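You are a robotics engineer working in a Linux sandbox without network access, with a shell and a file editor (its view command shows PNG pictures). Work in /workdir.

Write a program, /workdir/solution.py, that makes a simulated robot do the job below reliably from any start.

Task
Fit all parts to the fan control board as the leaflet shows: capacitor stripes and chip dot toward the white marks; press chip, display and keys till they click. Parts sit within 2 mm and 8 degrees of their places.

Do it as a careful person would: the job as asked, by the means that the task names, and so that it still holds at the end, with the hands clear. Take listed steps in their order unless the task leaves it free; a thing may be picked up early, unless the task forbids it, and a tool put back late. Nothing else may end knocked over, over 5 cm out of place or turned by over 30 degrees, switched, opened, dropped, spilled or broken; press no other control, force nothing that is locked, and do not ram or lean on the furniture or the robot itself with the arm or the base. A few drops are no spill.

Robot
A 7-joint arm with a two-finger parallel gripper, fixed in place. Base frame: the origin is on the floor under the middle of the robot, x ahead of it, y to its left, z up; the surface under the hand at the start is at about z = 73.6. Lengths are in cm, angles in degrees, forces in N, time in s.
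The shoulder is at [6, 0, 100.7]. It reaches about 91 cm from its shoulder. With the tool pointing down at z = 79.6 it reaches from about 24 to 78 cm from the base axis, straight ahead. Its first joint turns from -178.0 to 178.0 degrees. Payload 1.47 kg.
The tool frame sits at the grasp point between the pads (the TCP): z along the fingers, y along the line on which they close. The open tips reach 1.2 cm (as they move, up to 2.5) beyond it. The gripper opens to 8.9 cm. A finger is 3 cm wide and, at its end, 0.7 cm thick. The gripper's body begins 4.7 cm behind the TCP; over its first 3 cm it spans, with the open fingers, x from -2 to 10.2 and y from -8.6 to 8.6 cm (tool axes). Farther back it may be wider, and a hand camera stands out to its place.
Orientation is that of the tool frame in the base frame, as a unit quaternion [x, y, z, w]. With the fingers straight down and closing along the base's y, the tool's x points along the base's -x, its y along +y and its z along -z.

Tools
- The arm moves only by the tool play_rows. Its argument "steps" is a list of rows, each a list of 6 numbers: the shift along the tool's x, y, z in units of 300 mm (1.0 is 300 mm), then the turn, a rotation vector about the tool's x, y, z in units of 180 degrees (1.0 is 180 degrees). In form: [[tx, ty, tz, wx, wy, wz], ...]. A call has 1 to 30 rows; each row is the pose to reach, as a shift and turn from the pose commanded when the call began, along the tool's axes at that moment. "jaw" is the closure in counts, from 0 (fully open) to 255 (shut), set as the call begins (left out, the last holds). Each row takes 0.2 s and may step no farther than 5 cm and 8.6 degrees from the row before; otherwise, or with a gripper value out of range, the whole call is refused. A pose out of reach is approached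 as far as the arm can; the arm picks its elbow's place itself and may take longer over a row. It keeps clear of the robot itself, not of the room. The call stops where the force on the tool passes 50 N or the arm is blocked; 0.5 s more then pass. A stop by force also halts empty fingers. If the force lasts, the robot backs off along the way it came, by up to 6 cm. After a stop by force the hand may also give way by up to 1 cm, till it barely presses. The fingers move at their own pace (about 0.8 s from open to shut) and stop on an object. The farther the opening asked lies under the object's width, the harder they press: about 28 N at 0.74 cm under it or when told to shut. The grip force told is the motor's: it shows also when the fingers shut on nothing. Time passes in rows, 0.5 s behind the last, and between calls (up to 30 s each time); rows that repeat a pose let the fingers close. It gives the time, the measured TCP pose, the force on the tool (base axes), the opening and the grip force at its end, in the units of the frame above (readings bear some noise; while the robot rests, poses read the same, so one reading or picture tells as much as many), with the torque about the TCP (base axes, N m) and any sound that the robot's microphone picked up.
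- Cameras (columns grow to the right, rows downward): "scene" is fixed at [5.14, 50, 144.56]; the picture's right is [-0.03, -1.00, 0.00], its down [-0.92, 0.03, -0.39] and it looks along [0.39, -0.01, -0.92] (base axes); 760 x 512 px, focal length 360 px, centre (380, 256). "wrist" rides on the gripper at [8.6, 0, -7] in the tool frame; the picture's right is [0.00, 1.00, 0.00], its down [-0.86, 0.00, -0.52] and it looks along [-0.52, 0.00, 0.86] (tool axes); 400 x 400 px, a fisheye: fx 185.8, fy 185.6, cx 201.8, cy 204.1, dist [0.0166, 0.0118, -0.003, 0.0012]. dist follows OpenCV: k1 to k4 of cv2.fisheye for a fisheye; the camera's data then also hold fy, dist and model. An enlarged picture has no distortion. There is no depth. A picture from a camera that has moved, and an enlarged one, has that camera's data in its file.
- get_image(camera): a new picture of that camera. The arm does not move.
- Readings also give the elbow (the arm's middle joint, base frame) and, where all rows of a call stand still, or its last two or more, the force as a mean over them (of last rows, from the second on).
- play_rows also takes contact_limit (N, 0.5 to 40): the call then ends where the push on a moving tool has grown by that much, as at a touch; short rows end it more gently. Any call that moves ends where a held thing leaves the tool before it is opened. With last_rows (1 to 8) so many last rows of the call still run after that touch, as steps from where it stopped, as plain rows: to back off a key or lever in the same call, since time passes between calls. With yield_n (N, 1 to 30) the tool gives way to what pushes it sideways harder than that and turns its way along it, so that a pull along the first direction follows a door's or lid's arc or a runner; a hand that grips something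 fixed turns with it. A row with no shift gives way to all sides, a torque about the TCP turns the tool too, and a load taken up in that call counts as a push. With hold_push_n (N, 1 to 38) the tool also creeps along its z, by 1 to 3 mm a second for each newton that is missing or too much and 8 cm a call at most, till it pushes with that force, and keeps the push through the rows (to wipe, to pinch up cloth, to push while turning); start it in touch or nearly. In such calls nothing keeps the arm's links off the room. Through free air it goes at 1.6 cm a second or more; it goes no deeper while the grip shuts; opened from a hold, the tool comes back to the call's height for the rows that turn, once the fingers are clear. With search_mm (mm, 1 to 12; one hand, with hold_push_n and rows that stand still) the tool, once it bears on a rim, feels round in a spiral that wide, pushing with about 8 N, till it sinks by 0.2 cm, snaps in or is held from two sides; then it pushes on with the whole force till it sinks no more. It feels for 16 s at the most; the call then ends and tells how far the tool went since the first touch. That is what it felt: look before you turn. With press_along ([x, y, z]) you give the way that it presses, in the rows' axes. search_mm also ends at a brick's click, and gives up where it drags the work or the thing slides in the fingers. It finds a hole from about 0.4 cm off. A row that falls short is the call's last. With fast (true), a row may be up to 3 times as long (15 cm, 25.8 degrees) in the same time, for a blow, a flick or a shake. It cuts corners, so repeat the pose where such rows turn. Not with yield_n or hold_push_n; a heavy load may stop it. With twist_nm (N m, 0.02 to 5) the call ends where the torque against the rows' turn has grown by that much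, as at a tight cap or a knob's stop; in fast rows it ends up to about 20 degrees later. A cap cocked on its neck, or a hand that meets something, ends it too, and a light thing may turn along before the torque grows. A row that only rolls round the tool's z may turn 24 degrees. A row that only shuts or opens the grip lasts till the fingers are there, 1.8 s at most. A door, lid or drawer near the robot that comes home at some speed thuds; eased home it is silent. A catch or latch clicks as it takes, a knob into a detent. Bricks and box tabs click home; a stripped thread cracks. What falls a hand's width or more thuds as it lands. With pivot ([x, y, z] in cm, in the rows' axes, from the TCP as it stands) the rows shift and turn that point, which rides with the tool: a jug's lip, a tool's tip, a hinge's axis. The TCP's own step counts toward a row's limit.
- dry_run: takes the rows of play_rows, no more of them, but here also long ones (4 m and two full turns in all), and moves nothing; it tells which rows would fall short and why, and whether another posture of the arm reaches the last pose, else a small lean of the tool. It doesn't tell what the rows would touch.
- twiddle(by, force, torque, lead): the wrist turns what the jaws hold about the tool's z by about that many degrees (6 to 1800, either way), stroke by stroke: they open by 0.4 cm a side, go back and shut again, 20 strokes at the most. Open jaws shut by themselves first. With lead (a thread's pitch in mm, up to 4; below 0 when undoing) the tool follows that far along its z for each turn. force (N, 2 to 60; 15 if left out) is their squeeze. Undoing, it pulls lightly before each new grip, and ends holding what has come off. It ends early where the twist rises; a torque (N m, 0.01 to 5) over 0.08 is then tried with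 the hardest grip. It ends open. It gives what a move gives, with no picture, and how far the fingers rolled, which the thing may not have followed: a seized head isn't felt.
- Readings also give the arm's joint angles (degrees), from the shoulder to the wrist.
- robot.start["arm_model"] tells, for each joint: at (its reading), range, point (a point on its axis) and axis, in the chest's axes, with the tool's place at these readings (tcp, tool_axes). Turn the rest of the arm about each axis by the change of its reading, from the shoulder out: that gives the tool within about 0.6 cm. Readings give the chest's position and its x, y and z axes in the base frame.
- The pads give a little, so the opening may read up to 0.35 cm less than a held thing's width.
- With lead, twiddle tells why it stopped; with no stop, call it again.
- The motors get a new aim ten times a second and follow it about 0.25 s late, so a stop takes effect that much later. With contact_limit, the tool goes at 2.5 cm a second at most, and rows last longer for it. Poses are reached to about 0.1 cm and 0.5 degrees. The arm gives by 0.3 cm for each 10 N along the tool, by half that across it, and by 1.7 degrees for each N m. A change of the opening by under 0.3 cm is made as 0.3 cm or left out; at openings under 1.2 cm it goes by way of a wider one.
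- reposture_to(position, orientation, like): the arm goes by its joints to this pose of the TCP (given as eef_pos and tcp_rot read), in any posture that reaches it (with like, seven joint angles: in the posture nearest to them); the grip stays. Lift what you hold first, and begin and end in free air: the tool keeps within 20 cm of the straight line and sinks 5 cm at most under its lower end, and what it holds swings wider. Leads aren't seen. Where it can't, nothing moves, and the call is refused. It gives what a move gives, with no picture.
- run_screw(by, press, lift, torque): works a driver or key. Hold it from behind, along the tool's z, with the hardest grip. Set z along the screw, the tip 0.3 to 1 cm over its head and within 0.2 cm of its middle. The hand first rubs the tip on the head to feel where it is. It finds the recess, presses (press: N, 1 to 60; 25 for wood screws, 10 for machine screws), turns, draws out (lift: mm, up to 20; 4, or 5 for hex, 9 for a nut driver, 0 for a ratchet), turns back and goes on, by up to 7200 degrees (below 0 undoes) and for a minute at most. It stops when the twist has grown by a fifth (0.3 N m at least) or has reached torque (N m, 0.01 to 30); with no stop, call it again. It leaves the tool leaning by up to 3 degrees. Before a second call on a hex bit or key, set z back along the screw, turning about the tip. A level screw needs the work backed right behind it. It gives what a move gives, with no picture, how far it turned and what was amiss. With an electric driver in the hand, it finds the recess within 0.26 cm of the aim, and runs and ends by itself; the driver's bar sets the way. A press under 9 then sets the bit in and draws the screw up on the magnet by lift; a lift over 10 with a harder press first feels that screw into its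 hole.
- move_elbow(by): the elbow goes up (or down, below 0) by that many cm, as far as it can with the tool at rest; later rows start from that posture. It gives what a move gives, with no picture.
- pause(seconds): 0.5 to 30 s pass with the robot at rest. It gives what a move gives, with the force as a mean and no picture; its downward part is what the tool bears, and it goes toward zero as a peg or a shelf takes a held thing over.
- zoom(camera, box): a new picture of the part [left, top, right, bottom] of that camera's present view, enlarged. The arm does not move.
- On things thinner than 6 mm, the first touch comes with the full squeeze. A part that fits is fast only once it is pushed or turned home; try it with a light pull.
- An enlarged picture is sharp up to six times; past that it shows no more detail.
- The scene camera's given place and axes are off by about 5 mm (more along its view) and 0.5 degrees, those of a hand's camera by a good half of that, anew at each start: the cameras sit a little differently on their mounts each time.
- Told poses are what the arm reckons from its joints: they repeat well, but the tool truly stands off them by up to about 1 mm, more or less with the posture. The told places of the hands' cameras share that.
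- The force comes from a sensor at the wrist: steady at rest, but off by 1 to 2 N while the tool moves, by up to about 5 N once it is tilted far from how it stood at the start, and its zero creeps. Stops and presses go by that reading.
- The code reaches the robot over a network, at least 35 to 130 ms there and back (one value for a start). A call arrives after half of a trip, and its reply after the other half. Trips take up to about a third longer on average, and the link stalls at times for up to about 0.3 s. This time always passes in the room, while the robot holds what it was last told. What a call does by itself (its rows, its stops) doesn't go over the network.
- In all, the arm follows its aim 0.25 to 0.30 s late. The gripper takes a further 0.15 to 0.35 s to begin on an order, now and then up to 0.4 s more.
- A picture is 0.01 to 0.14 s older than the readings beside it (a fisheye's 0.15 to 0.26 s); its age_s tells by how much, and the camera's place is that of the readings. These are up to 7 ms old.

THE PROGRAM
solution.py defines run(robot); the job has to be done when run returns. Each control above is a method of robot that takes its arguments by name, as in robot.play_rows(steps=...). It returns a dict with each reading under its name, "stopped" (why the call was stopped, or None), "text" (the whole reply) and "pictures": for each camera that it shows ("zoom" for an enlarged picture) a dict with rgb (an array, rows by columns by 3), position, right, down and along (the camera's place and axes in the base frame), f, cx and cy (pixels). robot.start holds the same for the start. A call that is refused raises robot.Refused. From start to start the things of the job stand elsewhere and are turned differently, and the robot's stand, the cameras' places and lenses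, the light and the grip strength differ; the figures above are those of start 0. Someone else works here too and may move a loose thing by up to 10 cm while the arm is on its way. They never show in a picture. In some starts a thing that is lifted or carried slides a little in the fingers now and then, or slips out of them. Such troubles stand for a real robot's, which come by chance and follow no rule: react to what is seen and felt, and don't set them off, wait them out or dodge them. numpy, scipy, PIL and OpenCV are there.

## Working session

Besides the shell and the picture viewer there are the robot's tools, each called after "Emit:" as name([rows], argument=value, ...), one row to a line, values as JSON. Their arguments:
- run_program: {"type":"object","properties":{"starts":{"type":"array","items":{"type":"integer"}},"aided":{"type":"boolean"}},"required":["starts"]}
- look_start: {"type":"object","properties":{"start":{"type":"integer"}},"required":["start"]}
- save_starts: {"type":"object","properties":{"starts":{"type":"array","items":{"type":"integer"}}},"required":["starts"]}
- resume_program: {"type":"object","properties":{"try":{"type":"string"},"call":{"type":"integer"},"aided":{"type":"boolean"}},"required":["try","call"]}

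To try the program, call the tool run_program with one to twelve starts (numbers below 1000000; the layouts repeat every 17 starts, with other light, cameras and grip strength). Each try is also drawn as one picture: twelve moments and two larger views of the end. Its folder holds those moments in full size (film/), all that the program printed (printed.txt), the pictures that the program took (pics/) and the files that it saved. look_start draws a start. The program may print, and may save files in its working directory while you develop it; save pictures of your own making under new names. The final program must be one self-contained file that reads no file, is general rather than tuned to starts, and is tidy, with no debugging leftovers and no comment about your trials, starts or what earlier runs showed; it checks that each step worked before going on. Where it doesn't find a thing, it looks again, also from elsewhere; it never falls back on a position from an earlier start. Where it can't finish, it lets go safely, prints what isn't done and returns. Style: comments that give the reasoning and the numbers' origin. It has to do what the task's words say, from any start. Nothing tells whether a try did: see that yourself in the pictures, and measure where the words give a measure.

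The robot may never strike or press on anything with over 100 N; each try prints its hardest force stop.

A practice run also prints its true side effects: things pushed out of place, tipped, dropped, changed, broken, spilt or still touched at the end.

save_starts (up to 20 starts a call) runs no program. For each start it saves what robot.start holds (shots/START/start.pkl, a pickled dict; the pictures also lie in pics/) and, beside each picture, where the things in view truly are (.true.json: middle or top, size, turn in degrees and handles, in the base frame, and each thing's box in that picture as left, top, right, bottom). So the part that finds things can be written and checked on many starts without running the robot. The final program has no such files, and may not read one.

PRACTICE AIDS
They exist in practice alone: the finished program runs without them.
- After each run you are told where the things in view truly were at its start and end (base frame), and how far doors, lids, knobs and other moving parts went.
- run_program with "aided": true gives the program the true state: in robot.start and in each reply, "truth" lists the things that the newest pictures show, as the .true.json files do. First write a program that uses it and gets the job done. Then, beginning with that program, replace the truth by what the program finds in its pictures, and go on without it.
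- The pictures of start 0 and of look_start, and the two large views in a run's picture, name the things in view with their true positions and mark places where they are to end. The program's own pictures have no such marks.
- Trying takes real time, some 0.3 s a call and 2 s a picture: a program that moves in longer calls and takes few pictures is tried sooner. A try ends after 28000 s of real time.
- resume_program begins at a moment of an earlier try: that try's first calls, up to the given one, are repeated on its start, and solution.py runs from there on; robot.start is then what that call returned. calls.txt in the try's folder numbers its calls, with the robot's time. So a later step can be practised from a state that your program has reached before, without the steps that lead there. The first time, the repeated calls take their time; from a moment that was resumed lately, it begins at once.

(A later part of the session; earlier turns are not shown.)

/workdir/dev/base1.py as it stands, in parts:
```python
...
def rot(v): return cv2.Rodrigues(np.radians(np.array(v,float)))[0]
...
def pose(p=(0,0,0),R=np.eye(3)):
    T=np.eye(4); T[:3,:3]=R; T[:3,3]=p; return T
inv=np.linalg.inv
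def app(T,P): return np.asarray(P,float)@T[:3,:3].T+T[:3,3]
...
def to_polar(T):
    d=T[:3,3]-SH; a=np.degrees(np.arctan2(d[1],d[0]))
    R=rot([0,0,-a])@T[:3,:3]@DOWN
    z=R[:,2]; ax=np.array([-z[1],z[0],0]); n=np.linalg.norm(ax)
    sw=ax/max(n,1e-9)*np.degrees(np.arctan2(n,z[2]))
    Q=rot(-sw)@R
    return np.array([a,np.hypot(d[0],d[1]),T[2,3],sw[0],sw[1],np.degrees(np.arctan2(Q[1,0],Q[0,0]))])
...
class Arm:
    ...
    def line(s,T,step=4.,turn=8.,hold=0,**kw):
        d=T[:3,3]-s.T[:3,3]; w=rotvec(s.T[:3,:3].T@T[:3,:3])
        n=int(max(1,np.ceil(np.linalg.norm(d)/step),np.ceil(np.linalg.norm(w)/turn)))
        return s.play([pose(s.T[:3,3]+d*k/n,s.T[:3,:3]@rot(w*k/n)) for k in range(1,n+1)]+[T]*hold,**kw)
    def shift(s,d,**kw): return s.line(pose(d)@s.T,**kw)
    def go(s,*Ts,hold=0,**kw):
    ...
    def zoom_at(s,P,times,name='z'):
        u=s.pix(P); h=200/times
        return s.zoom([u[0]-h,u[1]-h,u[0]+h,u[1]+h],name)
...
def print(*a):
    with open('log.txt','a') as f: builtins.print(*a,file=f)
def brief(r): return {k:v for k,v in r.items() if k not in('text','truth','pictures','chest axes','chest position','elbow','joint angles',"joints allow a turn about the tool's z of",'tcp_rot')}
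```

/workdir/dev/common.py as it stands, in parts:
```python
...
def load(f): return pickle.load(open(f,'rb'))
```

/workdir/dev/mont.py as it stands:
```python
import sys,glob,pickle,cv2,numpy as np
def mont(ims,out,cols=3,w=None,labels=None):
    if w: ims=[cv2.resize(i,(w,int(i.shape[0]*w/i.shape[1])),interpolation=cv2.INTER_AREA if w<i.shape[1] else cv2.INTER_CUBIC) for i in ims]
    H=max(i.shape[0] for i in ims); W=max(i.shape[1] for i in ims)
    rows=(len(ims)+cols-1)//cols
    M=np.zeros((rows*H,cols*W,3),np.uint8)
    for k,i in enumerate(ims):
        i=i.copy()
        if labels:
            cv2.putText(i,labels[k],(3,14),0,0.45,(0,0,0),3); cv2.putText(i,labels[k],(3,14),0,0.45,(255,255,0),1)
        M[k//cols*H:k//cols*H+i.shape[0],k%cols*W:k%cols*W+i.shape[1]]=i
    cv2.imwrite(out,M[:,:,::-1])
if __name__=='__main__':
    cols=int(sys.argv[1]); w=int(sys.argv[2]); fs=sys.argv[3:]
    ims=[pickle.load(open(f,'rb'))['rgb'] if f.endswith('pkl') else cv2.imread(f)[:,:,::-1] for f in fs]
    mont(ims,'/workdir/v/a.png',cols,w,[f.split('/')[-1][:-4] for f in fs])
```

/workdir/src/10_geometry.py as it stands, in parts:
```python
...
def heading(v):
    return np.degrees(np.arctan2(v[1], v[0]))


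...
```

```bash
cd /workdir && cat dev/common.py dev/cal0.py dev/dims.py; cat solution.py | tail -60
```

```text
import sys,glob,pickle,time,os,json
sys.path.insert(0,'/workdir/dev')
from mont import mont
import numpy as np, cv2
from collections import namedtuple
from functools import cached_property, lru_cache
from itertools import product
from scipy import ndimage
from scipy.optimize import least_squares
from scipy.spatial.transform import Rotation
np.set_printoptions(precision=3,suppress=True,linewidth=160)
for _f in sorted(glob.glob('/workdir/src/*.py')): exec(compile(open(_f).read(),_f,'exec'))
def load(f): return pickle.load(open(f,'rb'))
from common import *
MOUNT=pose([8.61,-0.017,-7.02],np.array([[0,1,0],unit(np.array([-.856,0,-.517])),unit(np.array([-.517,0,.856]))]).T)
H=[(-1.58,-3.6),(-.82,-3.6)]+[(x+a,b) for x in(-10.3,-6.8,-3.3) for a,b in((-.65,0),(.65,.5),(.65,-.5))]+[(-.075,-.2),(3.425,-.2),(6.85,0),(9.95,0)]+[(-10.3+k*.762,3.6) for k in(-1,0,1)]+[(c+s*d/2,3.6) for c,d in((-6.3,2.25),(-2.7,.75),(5.8,1.8),(10.2,2.75)) for s in(-1,1)]+[(.3,2.7),(2.3,2.7),(.8,4.5),(1.8,4.5)]
H=np.c_[H,np.zeros(len(H))]
def mk(p,X=np.eye(4)): return View(p['rgb'].astype(np.float32),p,camera_pose(p)@X,None)
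def holes(v,B):
    s=40; f=v.from_above(B[:3,3],14,s); g=np.ascontiguousarray(f.rgb[...,1])
    y,x=np.mgrid[-11:12,-11:12]/s; r=np.hypot(x,y); t=cv2.GaussianBlur(np.where(r<.12,0,np.where(r<.19,1,.45)).astype(np.float32),(0,0),1.2)
    m=cv2.matchTemplate(g,t,cv2.TM_CCOEFF_NORMED); out=[]
    for i,j in zip(*np.nonzero((m==ndimage.maximum_filter(m,9))&(m>.7)&f.valid[11:-11,11:-11])):
        if not(0<i<m.shape[0]-1 and 0<j<m.shape[1]-1): continue
        dx=(m[i,j+1]-m[i,j-1])/(2*(2*m[i,j]-m[i,j+1]-m[i,j-1])); dy=(m[i+1,j]-m[i-1,j])/(2*(2*m[i,j]-m[i+1,j]-m[i-1,j]))
        out.append(f.on_plane([j+11+dx,i+11+dy],B[2,3]))
    return np.array(out).reshape(-1,3)
if __name__=='__main__':
  for name,runs in (('9',['005_start9']),('9b',['006_start9']),('14',['005_start14'])):
    ps=[load(f) for run in runs for f in sorted(glob.glob(f'/workdir/runs/{run}/*_board.pkl')) if 'cooler' not in f]
    b=ps[0]['truth'][0]; B0=pose(np.array(b['centre'])+[0,0,1.25],rot([0,0,b['yaw']]))
    ps=[p for k,p in enumerate(ps) if k%4]; obs=[]
    for p in ps:
        v=mk(p); h=holes(v,B0)
        if len(h)<4: continue
        d=(h[:,None]-apply(B0,H)).reshape(-1,3); d=d[norm(d,axis=1)<1]
        sh=max(d,key=lambda e:(norm(d-e,axis=1)<.15).sum()); e=norm(h[:,None]-sh-apply(B0,H),axis=2); ok=e.min(1)<.2
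        obs.append((p,v.project(h[ok]),e.argmin(1)[ok]))
    def un(x): return pose(x[:3],rot(x[3:6])),B0@pose(x[6:9],rot(x[9:12]))
    def res(x):
        X,B=un(x); return np.concatenate([(to_pixels(p,apply(inv(camera_pose(p)@X)@B,H[i]))-u).ravel() for p,u,i in obs])
    r=least_squares(res,np.zeros(12),loss='soft_l1',f_scale=.5); print(r.x,np.std(r.fun)); X,B=un(r.x)
    pickle.dump((X,B),open(f'cal{name}.pk','wb'))
    E=[[] for h in H]
    for p,u,i in obs:
        d=apply(inv(B),mk(p,X).on_plane(u,B[2,3]))-H[i]; d-=np.median(d,0)
        for k,e in zip(i,d): E[k].append(e[:2])
    print([(H[k,:2],np.mean(e,0)) for k,e in enumerate(E) if norm(np.mean(e,0))>.008])
    for p,u,i in obs:
        d=apply(inv(B),mk(p,X).on_plane(u,B[2,3]))-H[i]
        if name=='9': print(p['q'],np.median(d,0)[:2],d.std(0)[:2], (inv(p['T'])@camera_pose(p)@inv(MOUNT))[:3,3])
from cal0 import *
def coarse(shape,views,centre,floor,rests,keep=4,window=1.0):
    S=14; flats=[v.from_above(centre,window+shape.radius*1.5+.5,S) for v in views]; maps=[]
    for f in flats:
        n=f.valid.shape[0]; px=grid(range(n),range(n))[:,::-1].reshape(n,n,2); m=[]
        for a in ring(np.arange(8)*22.5):
            s=f.slope_across(px,np.tile(a[:2],(n,1))); m.append(blur((s**2/(s**2+(4*f.grain)**2)).astype(np.float32),.7))
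        w=round(window*S); maps.append(np.lib.stride_tricks.sliding_window_view(np.array(m),(2*w+1,2*w+1),(1,2)))
    out=[]
    for R,z in rests:
        for yaw in range(0,360,8):
            Q=rot(UP*yaw)@R; X=pose(np.r_[(centre-Q@shape.middle)[:2],floor+z],Q); tot=0;cnt=0
            for f,m in zip(flats,maps):
                P,T=shape.edges(X,f.eye); u=f.project(P); d=f.project(P+.01*T)-u
                k=np.round((heading(d.T)+90)/22.5).astype(int)%8; u=np.clip(np.round(u).astype(int)-w,0,m.shape[1]-1)
                tot=tot+m[k,u[:,1],u[:,0]].sum(0); cnt+=len(k)
            i,j=np.unravel_index(tot.argmax(),tot.shape); out.append((tot.max()/cnt,pose([(j-w)/S,(w-i)/S,0])@X))
    out.sort(key=lambda o:-o[0]); return out[:keep]
def draw(v,shape,X,others=None,k=1,im=None):
    if im is None: im=cv2.resize(np.clip(v.rgb,0,255).astype(np.uint8),None,fx=k,fy=k,interpolation=cv2.INTER_CUBIC)
    P,T=shape.edges(X,v.eye); P=P[v.shows(P,others)]
    for u in v.project(P): cv2.circle(im,tuple(np.round(((u+.5)*k-.5)*16).astype(int).tolist()),10,(0,255,255),-1,cv2.LINE_AA,4)
    return im
def fins(L,W,Ht,t,web): return [box(t,W,0,Ht,'a',x=k*(L-t)/6) for k in range(-3,4)]+[box(L,web,0,Ht,'a')]
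D={
'blue_relay':(lambda L,W,h:Shape('r',[box(L,W,0,h,'b')]),[1.9,1.55,1.55]),
'terminal_strip':(lambda L,W,h,h2,t,d,h3:Shape('t',[box(L,W,0,h,'g')]+[box(t,W,h,h2,'g',x=k*(L-t)/3) for k in(-1.5,-.5,.5,1.5)]+[drum(d,h,h3,None,x=k*.762) for k in(-1,0,1)]),[2.4,1.2,1.0,1.5,.1,.5,1.2]),
'small_purple_capacitor':(lambda d,h,r,s:Shape('p',[drum(d,0,h,'p')],discs=[(0,r)],stripe=s*50,period=360),[1.25,2,.43,.64]),
'tall_brown_capacitor':(lambda d,h,r,s:Shape('p',[drum(d,0,h,'p')],pins=pair(.75),discs=[(0,r)],stripe=s*50,period=360),[1.6,2.6,.56,.64]),
'yellow_filter_capacitor':(lambda L,W,h:Shape('r',[box(L,W,0,h,'b')],pins=pair(2.25)),[2.6,1.1,1.9]),
'grey_motor_capacitor':(lambda L,W,h:Shape('r',[box(L,W,0,h,'b')],pins=pair(2.75)),[3.2,1.4,2.4]),
'finned_board_cooler':(lambda *a:Shape('r',fins(*a),pins=pair(1.8)),[2.3,1.6,2.5,.1,.2]),
'copper_choke':(lambda d,h,f,g,c:Shape('c',[drum(d,0,f,'k'),drum(c,f,h-g,'c'),drum(d,h-g,h,'k')],pins=pair(.75)),[1.5,1.9,.28,.28,1.42]),
'round_buzzer':(lambda d,h,r:Shape('p',[drum(d,0,h,'p')],pins=pair(.76),discs=[(0,r)]),[1.7,1.2,.15]),
'small_transformer':(lambda a,b,c,L,W,h,l,w,lo,hi:Shape('t',[box(a,b,0,c,'k'),box(L,W,c,h,'g'),box(l,w,lo,hi,'y')]),[2.7,2.6,.4,3.2,1.2,2.8,2.1,2.5,.6,2.3]),
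'long_chip':(lambda L,W,h,l,w,h2,x,r:Shape('t',[box(L,W,0,h,'k'),box(l,w,0,h2,None)],discs=[(x,r)]),[3.7,1.35,.5,3.5,1.6,.25,-1.5,.22]),
'display':(lambda L,W,h:Shape('r',[box(L,W,0,h,'b')]),[2.5,1.9,.8]),
'white_key':(lambda d,h:Shape('p',[drum(d,0,h,'p')],period=0),[1.2,1.1]),
'red_key':(lambda d,h:Shape('p',[drum(d,0,h,'p')],period=0),[1.4,1.1]),
}
EX={'display':[41,30.1,75],'white_key':[39.8,-27.3,75],'red_key':[32,-20.3,73.6]}
def groups(name):
    for run,cal in (('005_start9','9'),('005_start14','14'),('006_start9','9')):
        X,B=load(f'/workdir/dev/cal{cal}.pk'); fs=sorted(glob.glob(f'/workdir/runs/{run}/*_{name}.pkl')); tz=B[2,3]-3.28
        for g in range(0,len(fs),3):
            ps=[load(f) for f in fs[g:g+3]]
            if name in EX: t=dict(centre=EX[name],tilt=0)
            else: t=min((t for t in ps[0]['truth'] if t['name']==name.replace('_',' ')),key=lambda t:norm(t['centre'][:2]-ps[0]['T'][:2,3]))
            yield [mk(p,X) for p in ps],t,tz
if __name__=='__main__':
  ims=[]; store={}
  for name in sys.argv[1:] or D:
    make,x=D[name]; x=np.array(x,float); sh=make(*x); G=[]
    for vs,t,tz in groups(name):
        c=np.array(t['centre'],float); fl=tz
        if t['tilt']==0 and name not in('small_transformer','red_key'): fl=tz+1.4
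        if t['tilt']==0: rests=[(np.eye(3),.48 if 'transf' in name else 0)]
        elif t['tilt']==31: rests=[(rot([31,0,0]),.44)]
        else: rests=[(rot([90,0,0])@rot(UP*r),sh.half[1]) for r in (range(0,360,30) if sh.round else [0])]
        oth=Bodies([(pose([c[0],c[1],fl]),[box(20,20,-2,0)])])
        sl=[1,1,.03,.5,.5,20] if t['tilt'] in(0,90) else [1,1,.1,5,5,20]
        Xs=[refine(sh,X,vs,sl,others=oth) for s,X in coarse(sh,vs,c,fl,rests)]
        G.append([vs,max(Xs,key=lambda X:edge_support(sh,X,vs,oth).mean()),oth,sl,fl])
    def ev(x,upd=False):
        sh=make(*x); s=[]
        for g in G:
            if upd:
                g[1]=refine(sh,g[1],g[0],g[3],others=g[2],reach=.06)
                g[5:]=[[refine(sh,g[1],[v],[.02,.02,.005,.1,.1,.2],others=g[2],reach=.04) for v in g[0]]]
            s+=[edge_support(sh,X,[v],g[2]).mean() for v,X in zip(g[0],g[5])]
        return np.mean(s)
    s0=ev(x,True)
    for step in (.1,.05,.05,.03,.03,.02,.02,.01,.01):
        best=ev(x,True)
        for k in range(len(x)):
            tr=[(ev(x+np.eye(len(x))[k]*d),d) for d in(-2*step,-step,step,2*step) if abs(x[k]+d)>.04]; s,d=max(tr)
            if s>best: best=s; x[k]+=d
    sh=make(*x); print(name,x,round(s0,2),round(ev(x,True),2),'z',[round(float(g[1][2,3]-g[4]),2) for g in G],'yaw',[round(float(heading(g[1][:3,0])),1) for g in G]); store[name]=[(g[1],g[5],g[4]) for g in G]
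    for k in (0,1):
        v=G[0][0][k]; im=draw(v,sh,G[0][5][k],G[0][2]); u=np.clip(v.project(apply(G[0][1],sh.middle)).astype(int),140,260); ims.append(im[u[1]-140:u[1]+140,u[0]-140:u[0]+140])
  mont(ims,'/workdir/v/a.png',7 if len(ims)>12 else 4)
  if len(store)>10: pickle.dump(store,open('poses.pk','wb'))
            r=s.take(s.r.play_rows(steps=rows,**kw)); base=T
            if r['stopped']: print('STOP',r['stopped']); break
        return r
    def line(s,T,step=4.,turn=8.,hold=0,**kw):
        d=T[:3,3]-s.T[:3,3]; w=rotvec(s.T[:3,:3].T@T[:3,:3])
        n=int(max(1,np.ceil(np.linalg.norm(d)/step),np.ceil(np.linalg.norm(w)/turn)))
        return s.play([pose(s.T[:3,3]+d*k/n,s.T[:3,:3]@rot(w*k/n)) for k in range(1,n+1)]+[T]*hold,**kw)
    def shift(s,d,**kw): return s.line(pose(d)@s.T,**kw)
    def go(s,*Ts,hold=0,**kw):
        out=[]; c0=to_polar(s.T)
        for T in Ts:
            c1=to_polar(T)
            P=[from_polar(c0+(c1-c0)*k/8) for k in range(9)]
            n=max(max(np.linalg.norm(a[:3,3]-b[:3,3])/7,np.linalg.norm(rotvec(a[:3,:3].T@b[:3,:3]))/17) for a,b in zip(P,P[1:]))
            n=int(np.ceil(n*8+1e-6))
            out+=[from_polar(c0+(c1-c0)*k/n) for k in range(1,n+1)]; c0=c1
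        r=s.play(out+[out[-1]]*hold,fast=True,**kw)
        e=np.linalg.norm(s.T[:3,3]-T[:3,3])
        if e>0.5: print('short',e,r['text'])
        return r
    def save(s,r,key,name):
        pic=dict(r['pictures'][key]); pic['T']=s.T; pic['width']=s.last['width']; pic['q']=s.last['joint angles']; pic['truth']=r.get('truth')
        pickle.dump(pic,open(f'{s.n:03d}_{name}.pkl','wb')); s.n+=1; return pic
    def zoom(s,box,name='z',camera='wrist'):
        return s.save(s.r.zoom(camera=camera,box=[int(np.clip(round(b),0,m)) for b,m in zip(box,[400]*4 if camera=="wrist" else [760,512]*2)]),'zoom',name)
    def wide(s,name='w'): return s.save(s.r.get_image(camera='wrist'),'wrist',name)
    def pix(s,P):
        v=app(inv(s.T@s.mount),P)
        r=np.hypot(v[0],v[1]); th=np.arctan2(r,v[2]); k=[0.0166,0.0118,-0.003,0.0012]; th=th*(1+k[0]*th**2+k[1]*th**4+k[2]*th**6+k[3]*th**8)
        return np.array([201.8+185.8*th*v[0]/r,204.1+185.6*th*v[1]/r])
    def zoom_at(s,P,times,name='z'):
        u=s.pix(P); h=200/times
        return s.zoom([u[0]-h,u[1]-h,u[0]+h,u[1]+h],name)
    def scene_at(s,P,times=6,name='s'):
        if s.scene is None: s.scene=s.r.get_image(camera='scene')['pictures']['scene']
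        w=s.scene; v=np.array([w['right'],w['down'],w['along']])@(np.array(P)-w['position'])
        u=np.array([w['cx'],w['cy']])+w['f']*v[:2]/v[2]
        return s.zoom([u[0]-380/times,u[1]-256/times,u[0]+380/times,u[1]+256/times],name,'scene')
def over(P,twist,back=0,sw=(0,0),x=0):
    c=to_polar(pose(P,DOWN)); c[3:]=[sw[0],sw[1],twist]
    return from_polar(c)@pose([-x,0,-back])
import builtins
def print(*a):
    with open('log.txt','a') as f: builtins.print(*a,file=f)
def brief(r): return {k:v for k,v in r.items() if k not in('text','truth','pictures','chest axes','chest position','elbow','joint angles',"joints allow a turn about the tool's z of",'tcp_rot')}
def run(robot):
    a=Arm(robot)
    for az in (-20,30):
        a.go(from_polar([az,40,108,0,-20,150]),hold=3); a.zoom_at([75,5,85],1.5,'leaf'); a.wide()
    a.go(from_polar([45,50,108,0,-20,150]),hold=3); a.zoom_at([70,55,78],2,'cloth')
    a.go(over([30,-8,90],90),hold=2); a.go(over([30,-8,78],90),hold=2)
    for jaw in (0,100,150,185,220,255):
        a.shift([0,0,0],jaw=jaw); a.zoom_at(app(a.T,[0,0,1]),1.9 if jaw<150 else 3.2,'finger')
    for jaw in (255,185,130):
        a.line(over([30,-8,76.1],90),jaw=jaw,hold=3); print('jaw',brief(a.last))
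        r=a.shift([0,0,-1],step=.1,contact_limit=3); print(brief(r))
        for k in range(3): r=a.shift([0,0,-.15],hold=2); print(brief(r))
        r=a.shift([0,0,0],hold=2); print('still',brief(r))
        r=a.shift([0,0,1.],hold=2); print('up',brief(r))
    a.shift([0,0,10])
```

View /workdir/start0/pics/000_scene.png

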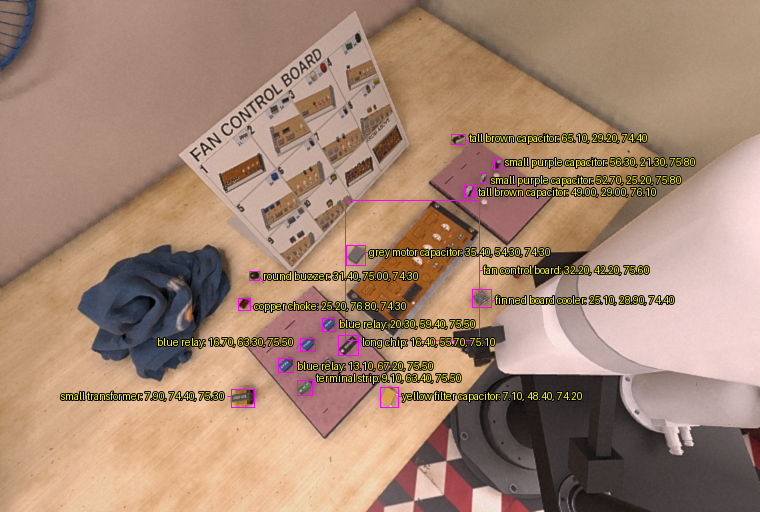

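```bash
cd /workdir && ls runs/* | head -150; cat summ.py; cat dev/mont.py; ls shots/0 shots/0/pics
```

```text
runs/002_start0:
calls.txt
film
film.png
pics
printed.txt
solution.py

runs/003_start3:
000_s.pkl
001_z.pkl
002_z.pkl
003_s.pkl
004_z.pkl
005_z.pkl
006_s.pkl
007_s.pkl
008_w.pkl
009_z.pkl
010_z.pkl
011_z.pkl
calls.txt
film
film.png
pics
printed.txt
solution.py

runs/005_start14:
000_hand.pkl
001_hand.pkl
002_hand.pkl
003_hand.pkl
004_hand.pkl
005_board.pkl
006_board.pkl
007_board.pkl
008_board.pkl
009_board.pkl
010_board.pkl
011_board.pkl
012_board.pkl
013_board.pkl
014_board.pkl
015_board.pkl
016_board.pkl
017_board.pkl
018_board.pkl
019_board.pkl
020_board.pkl
021_board.pkl
022_board.pkl
023_board.pkl
024_board.pkl
025_board.pkl
026_board.pkl
027_board.pkl
028_board.pkl
029_round_buzzer.pkl
030_round_buzzer.pkl
031_round_buzzer.pkl
032_terminal_strip.pkl
033_terminal_strip.pkl
034_terminal_strip.pkl
035_blue_relay.pkl
036_blue_relay.pkl
037_blue_relay.pkl
038_blue_relay.pkl
039_blue_relay.pkl
040_blue_relay.pkl
041_blue_relay.pkl
042_blue_relay.pkl
043_blue_relay.pkl
044_small_purple_capacitor.pkl
045_small_purple_capacitor.pkl
046_small_purple_capacitor.pkl
047_small_purple_capacitor.pkl
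048_small_purple_capacitor.pkl
049_small_purple_capacitor.pkl
050_tall_brown_capacitor.pkl
051_tall_brown_capacitor.pkl
052_tall_brown_capacitor.pkl
053_tall_brown_capacitor.pkl
054_tall_brown_capacitor.pkl
055_tall_brown_capacitor.pkl
056_yellow_filter_capacitor.pkl
057_yellow_filter_capacitor.pkl
058_yellow_filter_capacitor.pkl
059_copper_choke.pkl
060_copper_choke.pkl
061_copper_choke.pkl
062_finned_board_cooler.pkl
063_finned_board_cooler.pkl
064_finned_board_cooler.pkl
065_grey_motor_capacitor.pkl
066_grey_motor_capacitor.pkl
067_grey_motor_capacitor.pkl
068_small_transformer.pkl
069_small_transformer.pkl
070_small_transformer.pkl
071_long_chip.pkl
072_long_chip.pkl
073_long_chip.pkl
074_w.pkl
075_ov.pkl
076_w.pkl
077_ov.pkl
078_w.pkl
079_ov.pkl
080_w.pkl
081_ov.pkl
cal.pk
calls.txt
film
film.png
pics
printed.txt
solution.py

runs/005_start9:
000_hand.pkl
001_hand.pkl
002_hand.pkl
003_hand.pkl
004_hand.pkl
005_board.pkl
006_board.pkl
007_board.pkl
008_board.pkl
009_board.pkl
010_board.pkl
011_board.pkl
012_board.pkl
013_board.pkl
014_board.pkl
015_board.pkl
016_board.pkl
017_board.pkl
018_board.pkl
019_board.pkl
020_board.pkl
021_board.pkl
022_board.pkl
023_board.pkl
024_board.pkl
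025_board.pkl
026_board.pkl
027_board.pkl
028_board.pkl
029_round_buzzer.pkl
import json,pickle,sys
for s in range(17):
    st=pickle.load(open(f'shots/{s}/start.pkl','rb'))
    print('==',s,st['eef_pos'],st['tcp_rot'],st['pictures']['scene']['position'])
    T=json.load(open(f'shots/{s}/pics/000_scene.true.json'))
    for t in T['things']:
        print('  ',t['name'],t['centre'],t['size'],t['yaw'],t['tilt'],t['foot_top_z'],{k:v for k,v in t.items() if k not in('name','centre','size','yaw','tilt','foot_top_z','box')} or '')
import sys,glob,pickle,cv2,numpy as np
def mont(ims,out,cols=3,w=None,labels=None):
    if w: ims=[cv2.resize(i,(w,int(i.shape[0]*w/i.shape[1])),interpolation=cv2.INTER_AREA if w<i.shape[1] else cv2.INTER_CUBIC) for i in ims]
    H=max(i.shape[0] for i in ims); W=max(i.shape[1] for i in ims)
    rows=(len(ims)+cols-1)//cols
    M=np.zeros((rows*H,cols*W,3),np.uint8)
    for k,i in enumerate(ims):
        i=i.copy()
        if labels:
            cv2.putText(i,labels[k],(3,14),0,0.45,(0,0,0),3); cv2.putText(i,labels[k],(3,14),0,0.45,(255,255,0),1)
        M[k//cols*H:k//cols*H+i.shape[0],k%cols*W:k%cols*W+i.shape[1]]=i
    cv2.imwrite(out,M[:,:,::-1])
if __name__=='__main__':
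    cols=int(sys.argv[1]); w=int(sys.argv[2]); fs=sys.argv[3:]
    ims=[pickle.load(open(f,'rb'))['rgb'] if f.endswith('pkl') else cv2.imread(f)[:,:,::-1] for f in fs]
    mont(ims,'/workdir/v/a.png',cols,w,[f.split('/')[-1][:-4] for f in fs])
shots/0:
pics
start.pkl

shots/0/pics:
000_scene.json
000_scene.png
000_scene.true.json
000_wrist.json
000_wrist.png
000_wrist.true.json
```

```bash
cd /workdir && ls runs/007_start9 runs/006_start9 runs/002_start0/pics; python3 dev/mont.py 4 400 runs/007_start9/*.pkl runs/005_start9/006_board.pkl
```

```text
runs/002_start0/pics:
000_scene.json
000_scene.png
000_wrist.json
000_wrist.png
001_zoom.json
001_zoom.png
002_zoom.json
002_zoom.png
003_zoom.json
003_zoom.png
004_zoom.json
004_zoom.png
005_zoom.json
005_zoom.png
006_zoom.json
006_zoom.png
007_zoom.json
007_zoom.png
008_zoom.json
008_zoom.png

runs/006_start9:
000_board.pkl
001_board.pkl
002_board.pkl
003_board.pkl
004_board.pkl
005_board.pkl
006_board.pkl
007_board.pkl
008_board.pkl
009_board.pkl
010_board.pkl
011_board.pkl
012_board.pkl
013_board.pkl
014_board.pkl
015_board.pkl
016_board.pkl
017_board.pkl
018_board.pkl
019_board.pkl
020_board.pkl
021_board.pkl
022_board.pkl
023_board.pkl
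024_socket1.pkl
025_socket1.pkl
026_socket1.pkl
027_socket2.pkl
028_socket2.pkl
029_socket2.pkl
030_stem1.pkl
031_stem1.pkl
032_stem1.pkl
033_stem2.pkl
034_stem2.pkl
035_stem2.pkl
036_display.pkl
037_display.pkl
038_display.pkl
039_white_key.pkl
040_white_key.pkl
041_white_key.pkl
042_red_key.pkl
043_red_key.pkl
044_red_key.pkl
045_pad.pkl
046_pad.pkl
047_pad.pkl
048_pad.pkl
cal.pk
calls.txt
film
film.png
pics
printed.txt
solution.py

runs/007_start9:
000_leaf.pkl
001_w.pkl
002_leaf.pkl
003_w.pkl
004_cloth.pkl
005_finger.pkl
006_finger.pkl
007_finger.pkl
008_finger.pkl
009_finger.pkl
010_finger.pkl
calls.txt
film
film.png
log.txt
pics
printed.txt
solution.py
```

View /workdir/v/a.png

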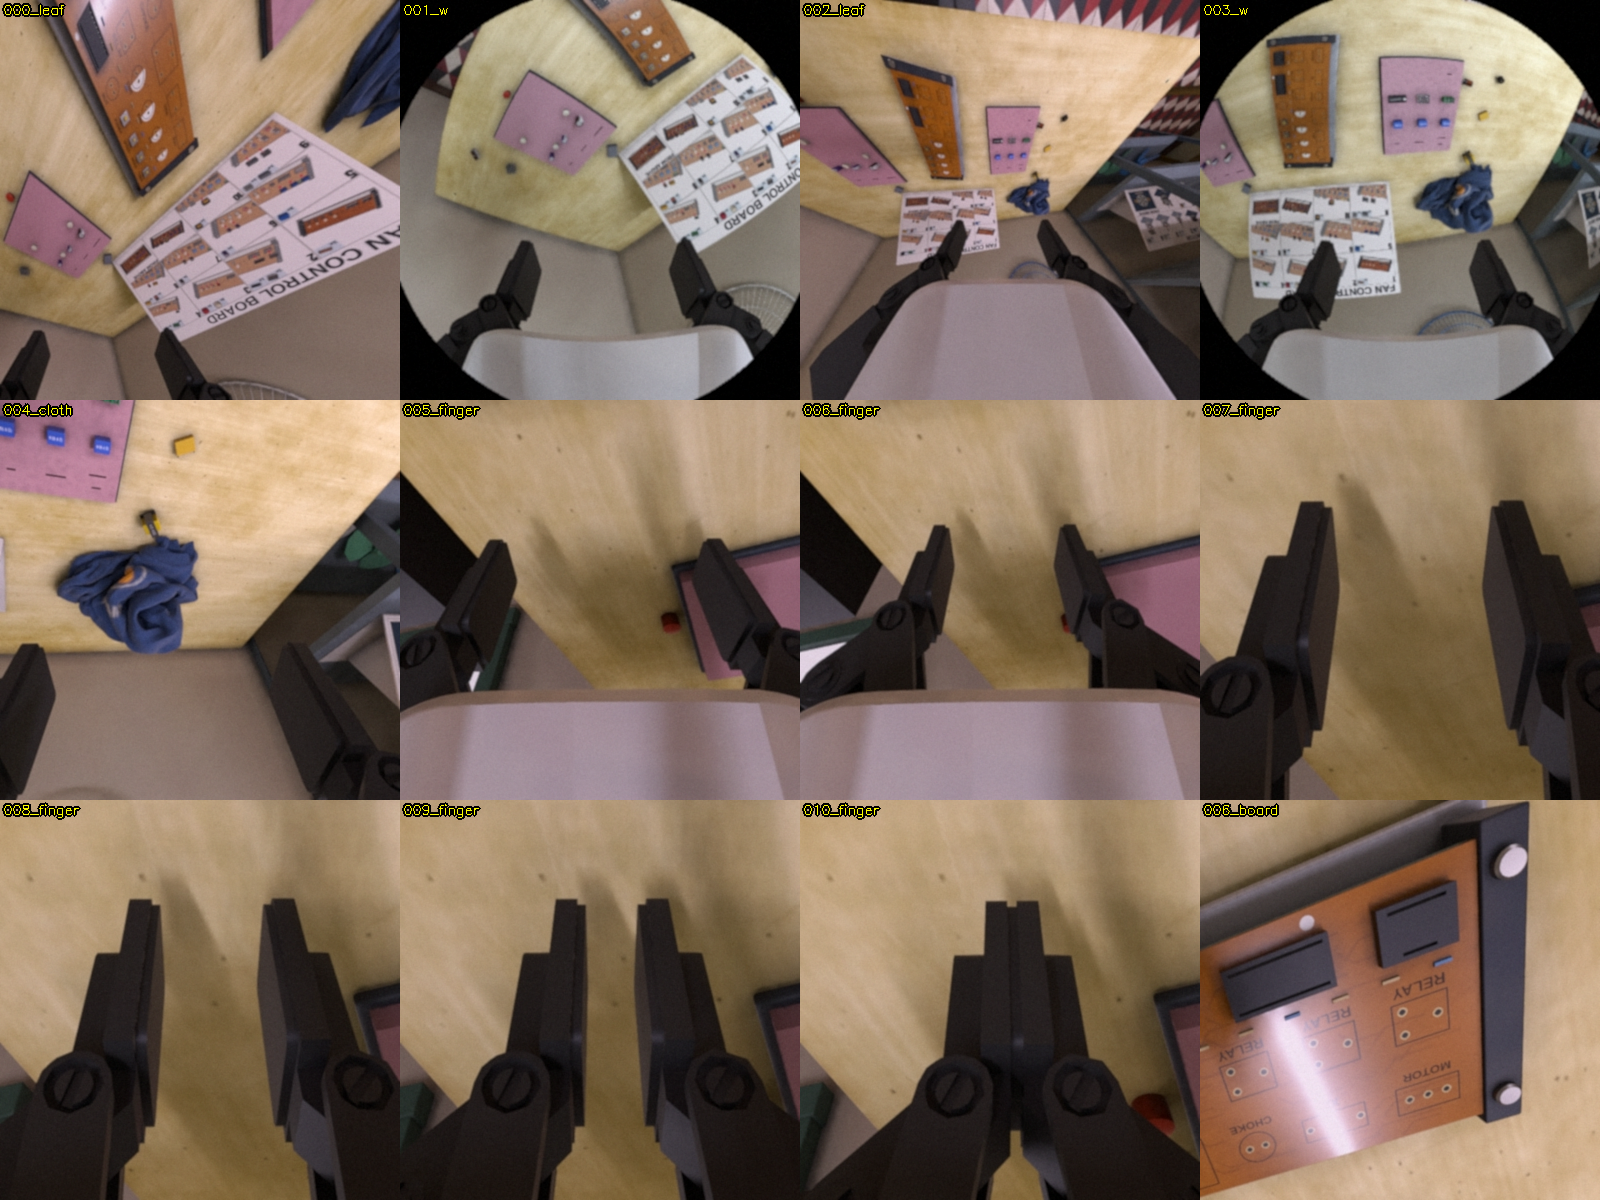

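```bash
cd /workdir && python3 - <<'E'
import sys; sys.path.insert(0,'dev')
from common import *
P=load('dev/poses.pk')
for k,v in P.items():
    for X,_,fl in v: print(k,X[:3,3],round(heading(X[:3,0]),1),X[:3,2],round(fl,2))
X,B=load('dev/cal9.pk'); print(B,heading(B[:3,0]))
for t in json.load(open('shots/9/pics/000_scene.true.json'))['things']: print({k:v for k,v in t.items() if k!='box'})
E
cat runs/007_start9/log.txt
```

```text
blue_relay [46.305 35.6   74.691] -89.3 [-0.007 -0.001  1.   ] 74.52
blue_relay [46.422 30.323 74.623] -89.1 [-0.01   0.012  1.   ] 74.52
blue_relay [46.551 25.013 74.6  ] -89.6 [-0.016  0.013  1.   ] 74.52
blue_relay [51.001 39.107 75.959] -90.3 [-0.004  0.014  1.   ] 75.85
blue_relay [50.927 33.787 75.973] -90.1 [0.021 0.019 1.   ] 75.85
blue_relay [50.88  28.511 75.947] -91.1 [-0.01   0.013  1.   ] 75.85
terminal_strip [40.915 35.503 74.627] -89.3 [-0.017  0.009  1.   ] 74.52
terminal_strip [45.608 39.182 75.963] -90.9 [-0.005 -0.003  1.   ] 75.85
small_purple_capacitor [ 47.482 -22.16   74.583] 90.5 [0.014 0.003 1.   ] 74.52
small_purple_capacitor [ 47.64  -27.509  74.595] -88.0 [-0.017  0.02   1.   ] 74.52
small_purple_capacitor [ 50.273 -18.638  75.937] 89.0 [-0.021  0.009  1.   ] 75.85
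small_purple_capacitor [ 50.164 -23.975  75.945] -90.0 [-0.002  0.021  1.   ] 75.85
tall_brown_capacitor [ 31.993 -38.304  74.103] 44.7 [-0.703  0.711 -0.015] 73.12
tall_brown_capacitor [ 47.385 -16.858  74.597] 87.2 [-0.007 -0.011  1.   ] 74.52
tall_brown_capacitor [ 36.836 -31.91   75.357] 19.7 [-0.348  0.937 -0.018] 74.45
tall_brown_capacitor [ 50.294 -13.31   75.958] 93.4 [-0.001 -0.001  1.   ] 75.85
yellow_filter_capacitor [45.521 46.855 73.769] -60.9 [-0.874 -0.486  0.002] 73.12
yellow_filter_capacitor [36.606 29.5   75.197] -89.8 [-0.998 -0.004 -0.07 ] 74.45
grey_motor_capacitor [ 58.534 -19.717  73.951] 132.2 [ 0.74   0.672 -0.004] 73.12
grey_motor_capacitor [45.222 -8.663 75.245] 159.6 [ 0.349  0.937 -0.003] 74.45
finned_board_cooler [ 40.41  -35.854  73.938] 30.0 [ 0.5   -0.866  0.007] 73.12
finned_board_cooler [ 30.43  -22.962  75.366] -1.4 [-0.025 -1.    -0.004] 74.45
copper_choke [36.743 39.239 73.888] -13.3 [0.234 0.972 0.002] 73.12
copper_choke [47.747 45.247 75.281] 83.1 [-0.993  0.118 -0.005] 74.45
round_buzzer [34.543 48.435 73.599] 95.0 [0.502 0.024 0.864] 73.12
round_buzzer [52.091 49.756 74.934] 36.9 [ 0.315 -0.408  0.857] 74.45
small_transformer [56.991 44.874 73.723] 34.3 [-0.005 -0.     1.   ] 73.12
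small_transformer [34.111 47.158 74.927] 116.9 [-0.002  0.003  1.   ] 74.45
long_chip [41.129 24.883 74.577] -89.3 [0.024 0.002 1.   ] 74.52
long_chip [45.456 28.571 75.895] -90.9 [-0.023 -0.001  1.   ] 75.85
display [41.029 30.149 74.66 ] 90.8 [0.012 0.004 1.   ] 74.52
white_key [ 40.1   -27.38   74.567] -143.2 [-0.004  0.027  1.   ] 74.52
red_key [ 32.052 -20.511  73.177] -102.8 [-0.004  0.005  1.   ] 73.12
[[ 0.986  0.166 -0.001 40.629]
 [-0.166  0.986 -0.     5.943]
 [ 0.001  0.     1.    76.401]
 [ 0.     0.     0.     1.   ]] -9.550545740893897
{'name': 'fan control board', 'centre': [40.6, 5.9, 75.1], 'size': [28.4, 13.2, 4.0], 'yaw': -9.0, 'tilt': 0, 'foot_top_z': [73.1, 77.1]}
{'name': 'round buzzer', 'centre': [34.8, 48.3, 73.8], 'size': [1.7, 1.7, 1.7], 'yaw': -86.0, 'tilt': 31, 'foot_top_z': [72.7, 75.0]}
{'name': 'terminal strip', 'centre': [40.9, 35.4, 75.0], 'size': [2.4, 1.2, 2.0], 'yaw': -89.0, 'tilt': 0, 'foot_top_z': [74.0, 76.0]}
{'name': 'blue relay', 'centre': [46.3, 35.5, 75.0], 'size': [1.9, 1.6, 2.0], 'yaw': -89.0, 'tilt': 0, 'foot_top_z': [74.0, 76.0]}
{'name': 'blue relay', 'centre': [46.4, 30.2, 75.0], 'size': [1.9, 1.6, 2.0], 'yaw': -89.0, 'tilt': 0, 'foot_top_z': [74.0, 76.0]}
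{'name': 'blue relay', 'centre': [46.5, 24.9, 75.0], 'size': [1.9, 1.6, 2.0], 'yaw': -89.0, 'tilt': 0, 'foot_top_z': [74.0, 76.0]}
{'name': 'small purple capacitor', 'centre': [47.4, -22.2, 75.2], 'size': [1.3, 1.3, 2.5], 'yaw': 91.0, 'tilt': 0, 'foot_top_z': [74.0, 76.5]}
{'name': 'small purple capacitor', 'centre': [47.5, -27.5, 75.2], 'size': [1.3, 1.3, 2.5], 'yaw': -89.0, 'tilt': 0, 'foot_top_z': [74.0, 76.5]}
{'name': 'tall brown capacitor', 'centre': [31.1, -37.5, 73.9], 'size': [1.6, 1.6, 3.1], 'yaw': 45.0, 'tilt': 90, 'foot_top_z': [73.0, 74.7]}
{'name': 'tall brown capacitor', 'centre': [47.3, -16.9, 75.5], 'size': [1.6, 1.6, 3.1], 'yaw': 91.0, 'tilt': 0, 'foot_top_z': [74.0, 77.1]}
{'name': 'yellow filter capacitor', 'centre': [44.9, 46.4, 73.6], 'size': [2.6, 1.1, 2.4], 'yaw': -61.0, 'tilt': 90, 'foot_top_z': [73.1, 74.2]}
{'name': 'copper choke', 'centre': [36.9, 39.9, 73.8], 'size': [1.5, 1.5, 2.4], 'yaw': -14.0, 'tilt': 90, 'foot_top_z': [72.8, 74.9]}
{'name': 'finned board cooler', 'centre': [40.8, -36.7, 73.9], 'size': [2.3, 1.6, 3.0], 'yaw': -150.0, 'tilt': 90, 'foot_top_z': [73.1, 74.7]}
{'name': 'grey motor capacitor', 'centre': [59.1, -19.1, 73.8], 'size': [3.2, 1.4, 2.9], 'yaw': -47.0, 'tilt': 90, 'foot_top_z': [73.1, 74.5]}
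{'name': 'small transformer', 'centre': [57.0, 44.8, 74.7], 'size': [3.2, 2.6, 3.3], 'yaw': -145.0, 'tilt': 0, 'foot_top_z': [73.1, 76.4]}
{'name': 'long chip', 'centre': [41.1, 24.8, 74.5], 'size': [3.7, 1.6, 0.9], 'yaw': -89.0, 'tilt': 0, 'foot_top_z': [74.1, 75.0]}
jaw {'stopped': None, 'clock': 117.9, 'eef_pos': [30.0, -8.04, 76.12], 'wrist_force': [0.1, -0.4, 0.1], 'mean force': [0.24, -0.59, -0.02], 'moment': [0.07, 0.02, 0.0], 'width': 0.0, 'grip_force': 22.4}
STOP stopped in row 7: the force on the tool changed by as much as was asked; the commanded pose now lies on the row's line, as far along as the tool got
{'stopped': "stopped in row 7: the force on the tool changed by as much as was asked; the commanded pose now lies on the row's line, as far along as the tool got", 'clock': 120.0, 'eef_pos': [30.05, -8.08, 75.54], 'wrist_force': [0.1, -0.6, 0.1], 'moment': [0.09, 0.02, 0.01], 'width': 0.0, 'grip_force': 22.1, 'stopped in row 7': "the force on the tool changed by as much as was asked; the commanded pose now lies on the row's line, as far along as the tool got"}
{'stopped': None, 'clock': 121.3, 'eef_pos': [30.07, -8.09, 75.54], 'wrist_force': [-0.4, -0.5, 3.2], 'mean force': [-0.47, -0.43, 3.0], 'moment': [0.12, 0.03, 0.01], 'width': 0.0, 'grip_force': 22.7}
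{'stopped': None, 'clock': 122.5, 'eef_pos': [30.07, -8.09, 75.53], 'wrist_force': [-2.9, 0.4, 9.8], 'mean force': [-2.93, 0.33, 9.8], 'moment': [0.15, 0.1, 0.02], 'width': 0.0, 'grip_force': 22.1}
{'stopped': None, 'clock': 123.8, 'eef_pos': [30.07, -8.09, 75.53], 'wrist_force': [-4.1, 0.9, 13.4], 'mean force': [-4.04, 0.73, 13.03], 'moment': [0.14, 0.13, 0.01], 'width': 0.0, 'grip_force': 21.9}
still {'stopped': None, 'clock': 125.0, 'eef_pos': [30.07, -8.09, 75.53], 'wrist_force': [-4.0, 0.7, 13.1], 'mean force': [-4.05, 0.75, 13.1], 'moment': [0.17, 0.12, 0.01], 'width': 0.0, 'grip_force': 22.7}
up {'stopped': None, 'clock': 126.3, 'eef_pos': [30.0, -8.04, 76.11], 'wrist_force': [-0.1, -0.7, 0.4], 'mean force': [-0.2, -0.62, 0.32], 'moment': [0.11, -0.01, -0.01], 'width': 0.0, 'grip_force': 22.7}
jaw {'stopped': None, 'clock': 127.8, 'eef_pos': [30.07, -7.98, 76.11], 'wrist_force': [0.1, -0.5, 0.2], 'mean force': [-0.05, -0.52, 0.16], 'moment': [0.08, 0.01, 0.0], 'width': 2.41, 'grip_force': 0.0}
STOP stopped in row 7: the force on the tool changed by as much as was asked; the commanded pose now lies on the row's line, as far along as the tool got
{'stopped': "stopped in row 7: the force on the tool changed by as much as was asked; the commanded pose now lies on the row's line, as far along as the tool got", 'clock': 129.7, 'eef_pos': [30.05, -7.97, 75.64], 'wrist_force': [0.1, -0.6, 1.0], 'moment': [0.05, 0.02, 0.01], 'width': 2.41, 'grip_force': 0.0, 'stopped in row 7': "the force on the tool changed by as much as was asked; the commanded pose now lies on the row's line, as far along as the tool got"}
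{'stopped': None, 'clock': 131.0, 'eef_pos': [30.06, -7.98, 75.63], 'wrist_force': [-0.6, -0.1, 3.2], 'mean force': [-0.58, -0.11, 3.16], 'moment': [0.04, 0.01, 0.0], 'width': 2.35, 'grip_force': 0.0}
{'stopped': None, 'clock': 132.3, 'eef_pos': [30.11, -8.01, 75.62], 'wrist_force': [-2.5, 0.4, 9.4], 'mean force': [-2.45, 0.46, 9.36], 'moment': [0.08, 0.12, 0.0], 'width': 2.45, 'grip_force': 1.4}
{'stopped': None, 'clock': 133.5, 'eef_pos': [30.12, -8.02, 75.61], 'wrist_force': [-3.7, 0.8, 12.9], 'mean force': [-3.66, 0.84, 12.81], 'moment': [0.1, 0.19, -0.01], 'width': 2.48, 'grip_force': 2.4}
still {'stopped': None, 'clock': 134.8, 'eef_pos': [30.12, -8.02, 75.61], 'wrist_force': [-3.8, 0.9, 12.9], 'mean force': [-3.7, 0.86, 12.79], 'moment': [0.1, 0.17, -0.01], 'width': 2.48, 'grip_force': 2.5}
up {'stopped': None, 'clock': 136.0, 'eef_pos': [29.99, -8.05, 76.17], 'wrist_force': [-0.2, -0.6, 0.0], 'mean force': [-0.34, -0.58, 0.19], 'moment': [0.08, -0.03, -0.01], 'width': 2.41, 'grip_force': 0.0}
jaw {'stopped': None, 'clock': 137.4, 'eef_pos': [30.06, -8.0, 76.19], 'wrist_force': [-0.2, -0.7, 0.3], 'mean force': [-0.2, -0.59, 0.27], 'moment': [0.11, -0.02, 0.01], 'width': 4.39, 'grip_force': 0.0}
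STOP stopped in row 9: the force on the tool changed by as much as was asked; the commanded pose now lies on the row's line, as far along as the tool got
{'stopped': "stopped in row 9: the force on the tool changed by as much as was asked; the commanded pose now lies on the row's line, as far along as the tool got", 'clock': 139.8, 'eef_pos': [30.11, -8.0, 75.51], 'wrist_force': [0.2, -0.5, 0.6], 'moment': [0.1, 0.04, -0.01], 'width': 4.39, 'grip_force': 0.2, 'stopped in row 9': "the force on the tool changed by as much as was asked; the commanded pose now lies on the row's line, as far along as the tool got"}
{'stopped': None, 'clock': 141.1, 'eef_pos': [30.13, -8.01, 75.5], 'wrist_force': [-0.3, -0.6, 2.9], 'mean force': [-0.35, -0.57, 2.95], 'moment': [0.14, 0.07, 0.01], 'width': 4.39, 'grip_force': 0.4}
{'stopped': None, 'clock': 143.1, 'eef_pos': [30.13, -7.97, 75.5], 'wrist_force': [-0.7, -0.1, 8.0], 'mean force': [-1.37, -1.18, 8.5], 'moment': [0.13, 0.08, -0.03], 'width': 4.39, 'grip_force': 0.1}
{'stopped': None, 'clock': 145.1, 'eef_pos': [30.2, -7.97, 75.5], 'wrist_force': [-2.4, 1.1, 15.8], 'mean force': [-2.57, 0.43, 13.21], 'moment': [0.22, 0.25, -0.05], 'width': 4.28, 'grip_force': 5.8}
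still {'stopped': None, 'clock': 147.1, 'eef_pos': [30.19, -7.98, 75.5], 'wrist_force': [-0.4, 0.9, 13.1], 'mean force': [-1.49, 0.67, 13.28], 'moment': [0.14, 0.19, -0.02], 'width': 4.35, 'grip_force': 0.0}
up {'stopped': None, 'clock': 148.9, 'eef_pos': [29.98, -7.99, 76.08], 'wrist_force': [0.1, -0.6, -0.1], 'mean force': [-0.02, -0.62, 0.01], 'moment': [0.09, 0.01, -0.01], 'width': 4.39, 'grip_force': 0.1}
```

```bash
cd /workdir && cat > dev/t4.py <<'E'
def tip(w): return float(np.interp(w,[0,1.2,2.4,3.4,4.4,8.87],[2.44,2.52,2.54,2.5,2.41,1.2]))
def jaw(w): return int(np.clip(round(255*(1-w/8.87)),0,255))
def Z(a): return rot([0,0,a])
B=pose([40.62,5.9,76.3],Z(-9.55))
def grip(ang,tipz,w,lean=0,x=0): return pose([0,0,tipz],Z(ang)@DOWN@rot([0,lean,0]))@pose([-x,0,-tip(w)])
def up(T,h): return pose([0,0,h])@T
def tr(pic,name,near):
    t=[t for t in pic['truth'] or [] if name in t['name']]
    if t: t=min(t,key=lambda t:np.linalg.norm(t['centre']-near)); print('  truth',t['name'],t['centre'],t['yaw'],t['tilt'],'board',np.round(app(inv(B),t['centre']),2))
def snd(r): return {k:v for k,v in brief(r).items() if k not in('stopped','clock','moment') and not k.startswith('stopped in')}
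def best(X,Y,ang,tipz,w):
    return min((grip(ang+k,tipz,w) for k in(0,180)),key=lambda G:max(abs(to_polar(X@G)[5]),abs(to_polar(Y@G)[5])))
def pick(a,X,G,w,name,under=.3):
    a.go(up(X@G,9),jaw=jaw(w+1)); a.line(up(X@G,2)); a.line(X@G,step=.6,hold=2)
    r=a.shift([0,0,0],jaw=jaw(w-under)); print('grip',snd(r)); r=a.shift([0,0,1],step=.25); print('lift',snd(r)); a.shift([0,0,8],hold=2)
    tr(a.zoom_at(app(a.T,[0,0,2.3]),5,name),name,a.T[:3,3])
def run(robot):
    a=Arm(robot)
    X=pose([46.3,35.53,74.5],Z(-89.3)); Y=B@pose([-10.3,0,0]); G=best(X,Y,0,.55,1.55)
    pick(a,X,G,1.55,'relay')
    a.go(up(Y@G,7)); a.line(up(Y@G,2),hold=2); a.zoom_at(Y[:3,3],4,'above')
    for off in [(0,0),(.3,0),(.2,0),(.1,0),(-.1,0),(-.2,0),(-.3,0),(0,.3),(0,.2),(0,.1),(0,-.1),(0,-.2),(0,-.3),(0,0)]:
        T=Y@pose([*off,0])@G
        a.line(up(T,.75),hold=1); p0=app(inv(Y),(a.T@inv(G))[:3,3])
        r=a.line(up(T,-.3),step=.12,contact_limit=4); print(off,np.round(p0,2),np.round(app(inv(Y),(a.T@inv(G))[:3,3]),2),snd(r))
        if off==(0,0): tr(a.zoom_at(Y[:3,3],5,'in'),'relay',Y[:3,3])
        a.line(up(T,.75),step=.3)
    r=a.line(up(T,-.3),step=.12,contact_limit=6); print(snd(r))
    a.shift([0,0,0],jaw=jaw(2.3)); a.shift([0,0,3],hold=2); tr(a.zoom_at(Y[:3,3],5,'done'),'relay',Y[:3,3]); a.shift([0,0,6])
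    for name,X,Y,w,tz,h in (('chip',pose([41.1,24.82,74.5],Z(-89.3)),B@pose([-5.4,-3.6,.45]),1.6,.08,.5),
                          ('display',pose([41.0,30.08,74.5],Z(-89.3)),B@pose([-10.3,-3.6,.45]),1.9,.15,.8),
                          ('key',pose([40.03,-27.39,74.5],Z(-9)),B@pose([5.1,-3.6,.37]),1.25,.4,1.1)):
        G=best(X,Y,0,tz,w); pick(a,X,G,w,name); T=Y@G
        a.go(up(T,7)); a.line(up(T,1.),hold=2); a.zoom_at(Y[:3,3],4,'above')
        r=a.line(up(T,-.3),step=.12,contact_limit=3); print(name,np.round(app(inv(Y),(a.T@inv(G))[:3,3]),2),snd(r)); tr(a.zoom_at(Y[:3,3],5,'in'),name,Y[:3,3])
        a.shift([0,0,0],jaw=jaw(w+.7)); a.shift([0,0,2]); a.shift([0,0,0],jaw=255); tr(a.zoom_at(Y[:3,3],5,'loose'),name,Y[:3,3])
        P=pose(Y[:3,3]+[0,0,h+2.44],T[:3,:3]); a.line(up(P,.7)); r=a.line(up(P,-.3),step=.12,contact_limit=3); print('touch',round(a.T[2,3]-P[2,3],2),snd(r))
        for k in range(12):
            r=a.shift([0,0,-.13],hold=2); print('  press',round(a.T[2,3]-P[2,3],2),snd(r))
            if r['wrist_force'][2]>33: break
        a.shift([0,0,4],hold=2); tr(a.zoom_at(Y[:3,3],5,'done'),name,Y[:3,3]); a.shift([0,0,6])
E
cat dev/base1.py dev/t4.py > solution.py
```

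```text
(no output)
```

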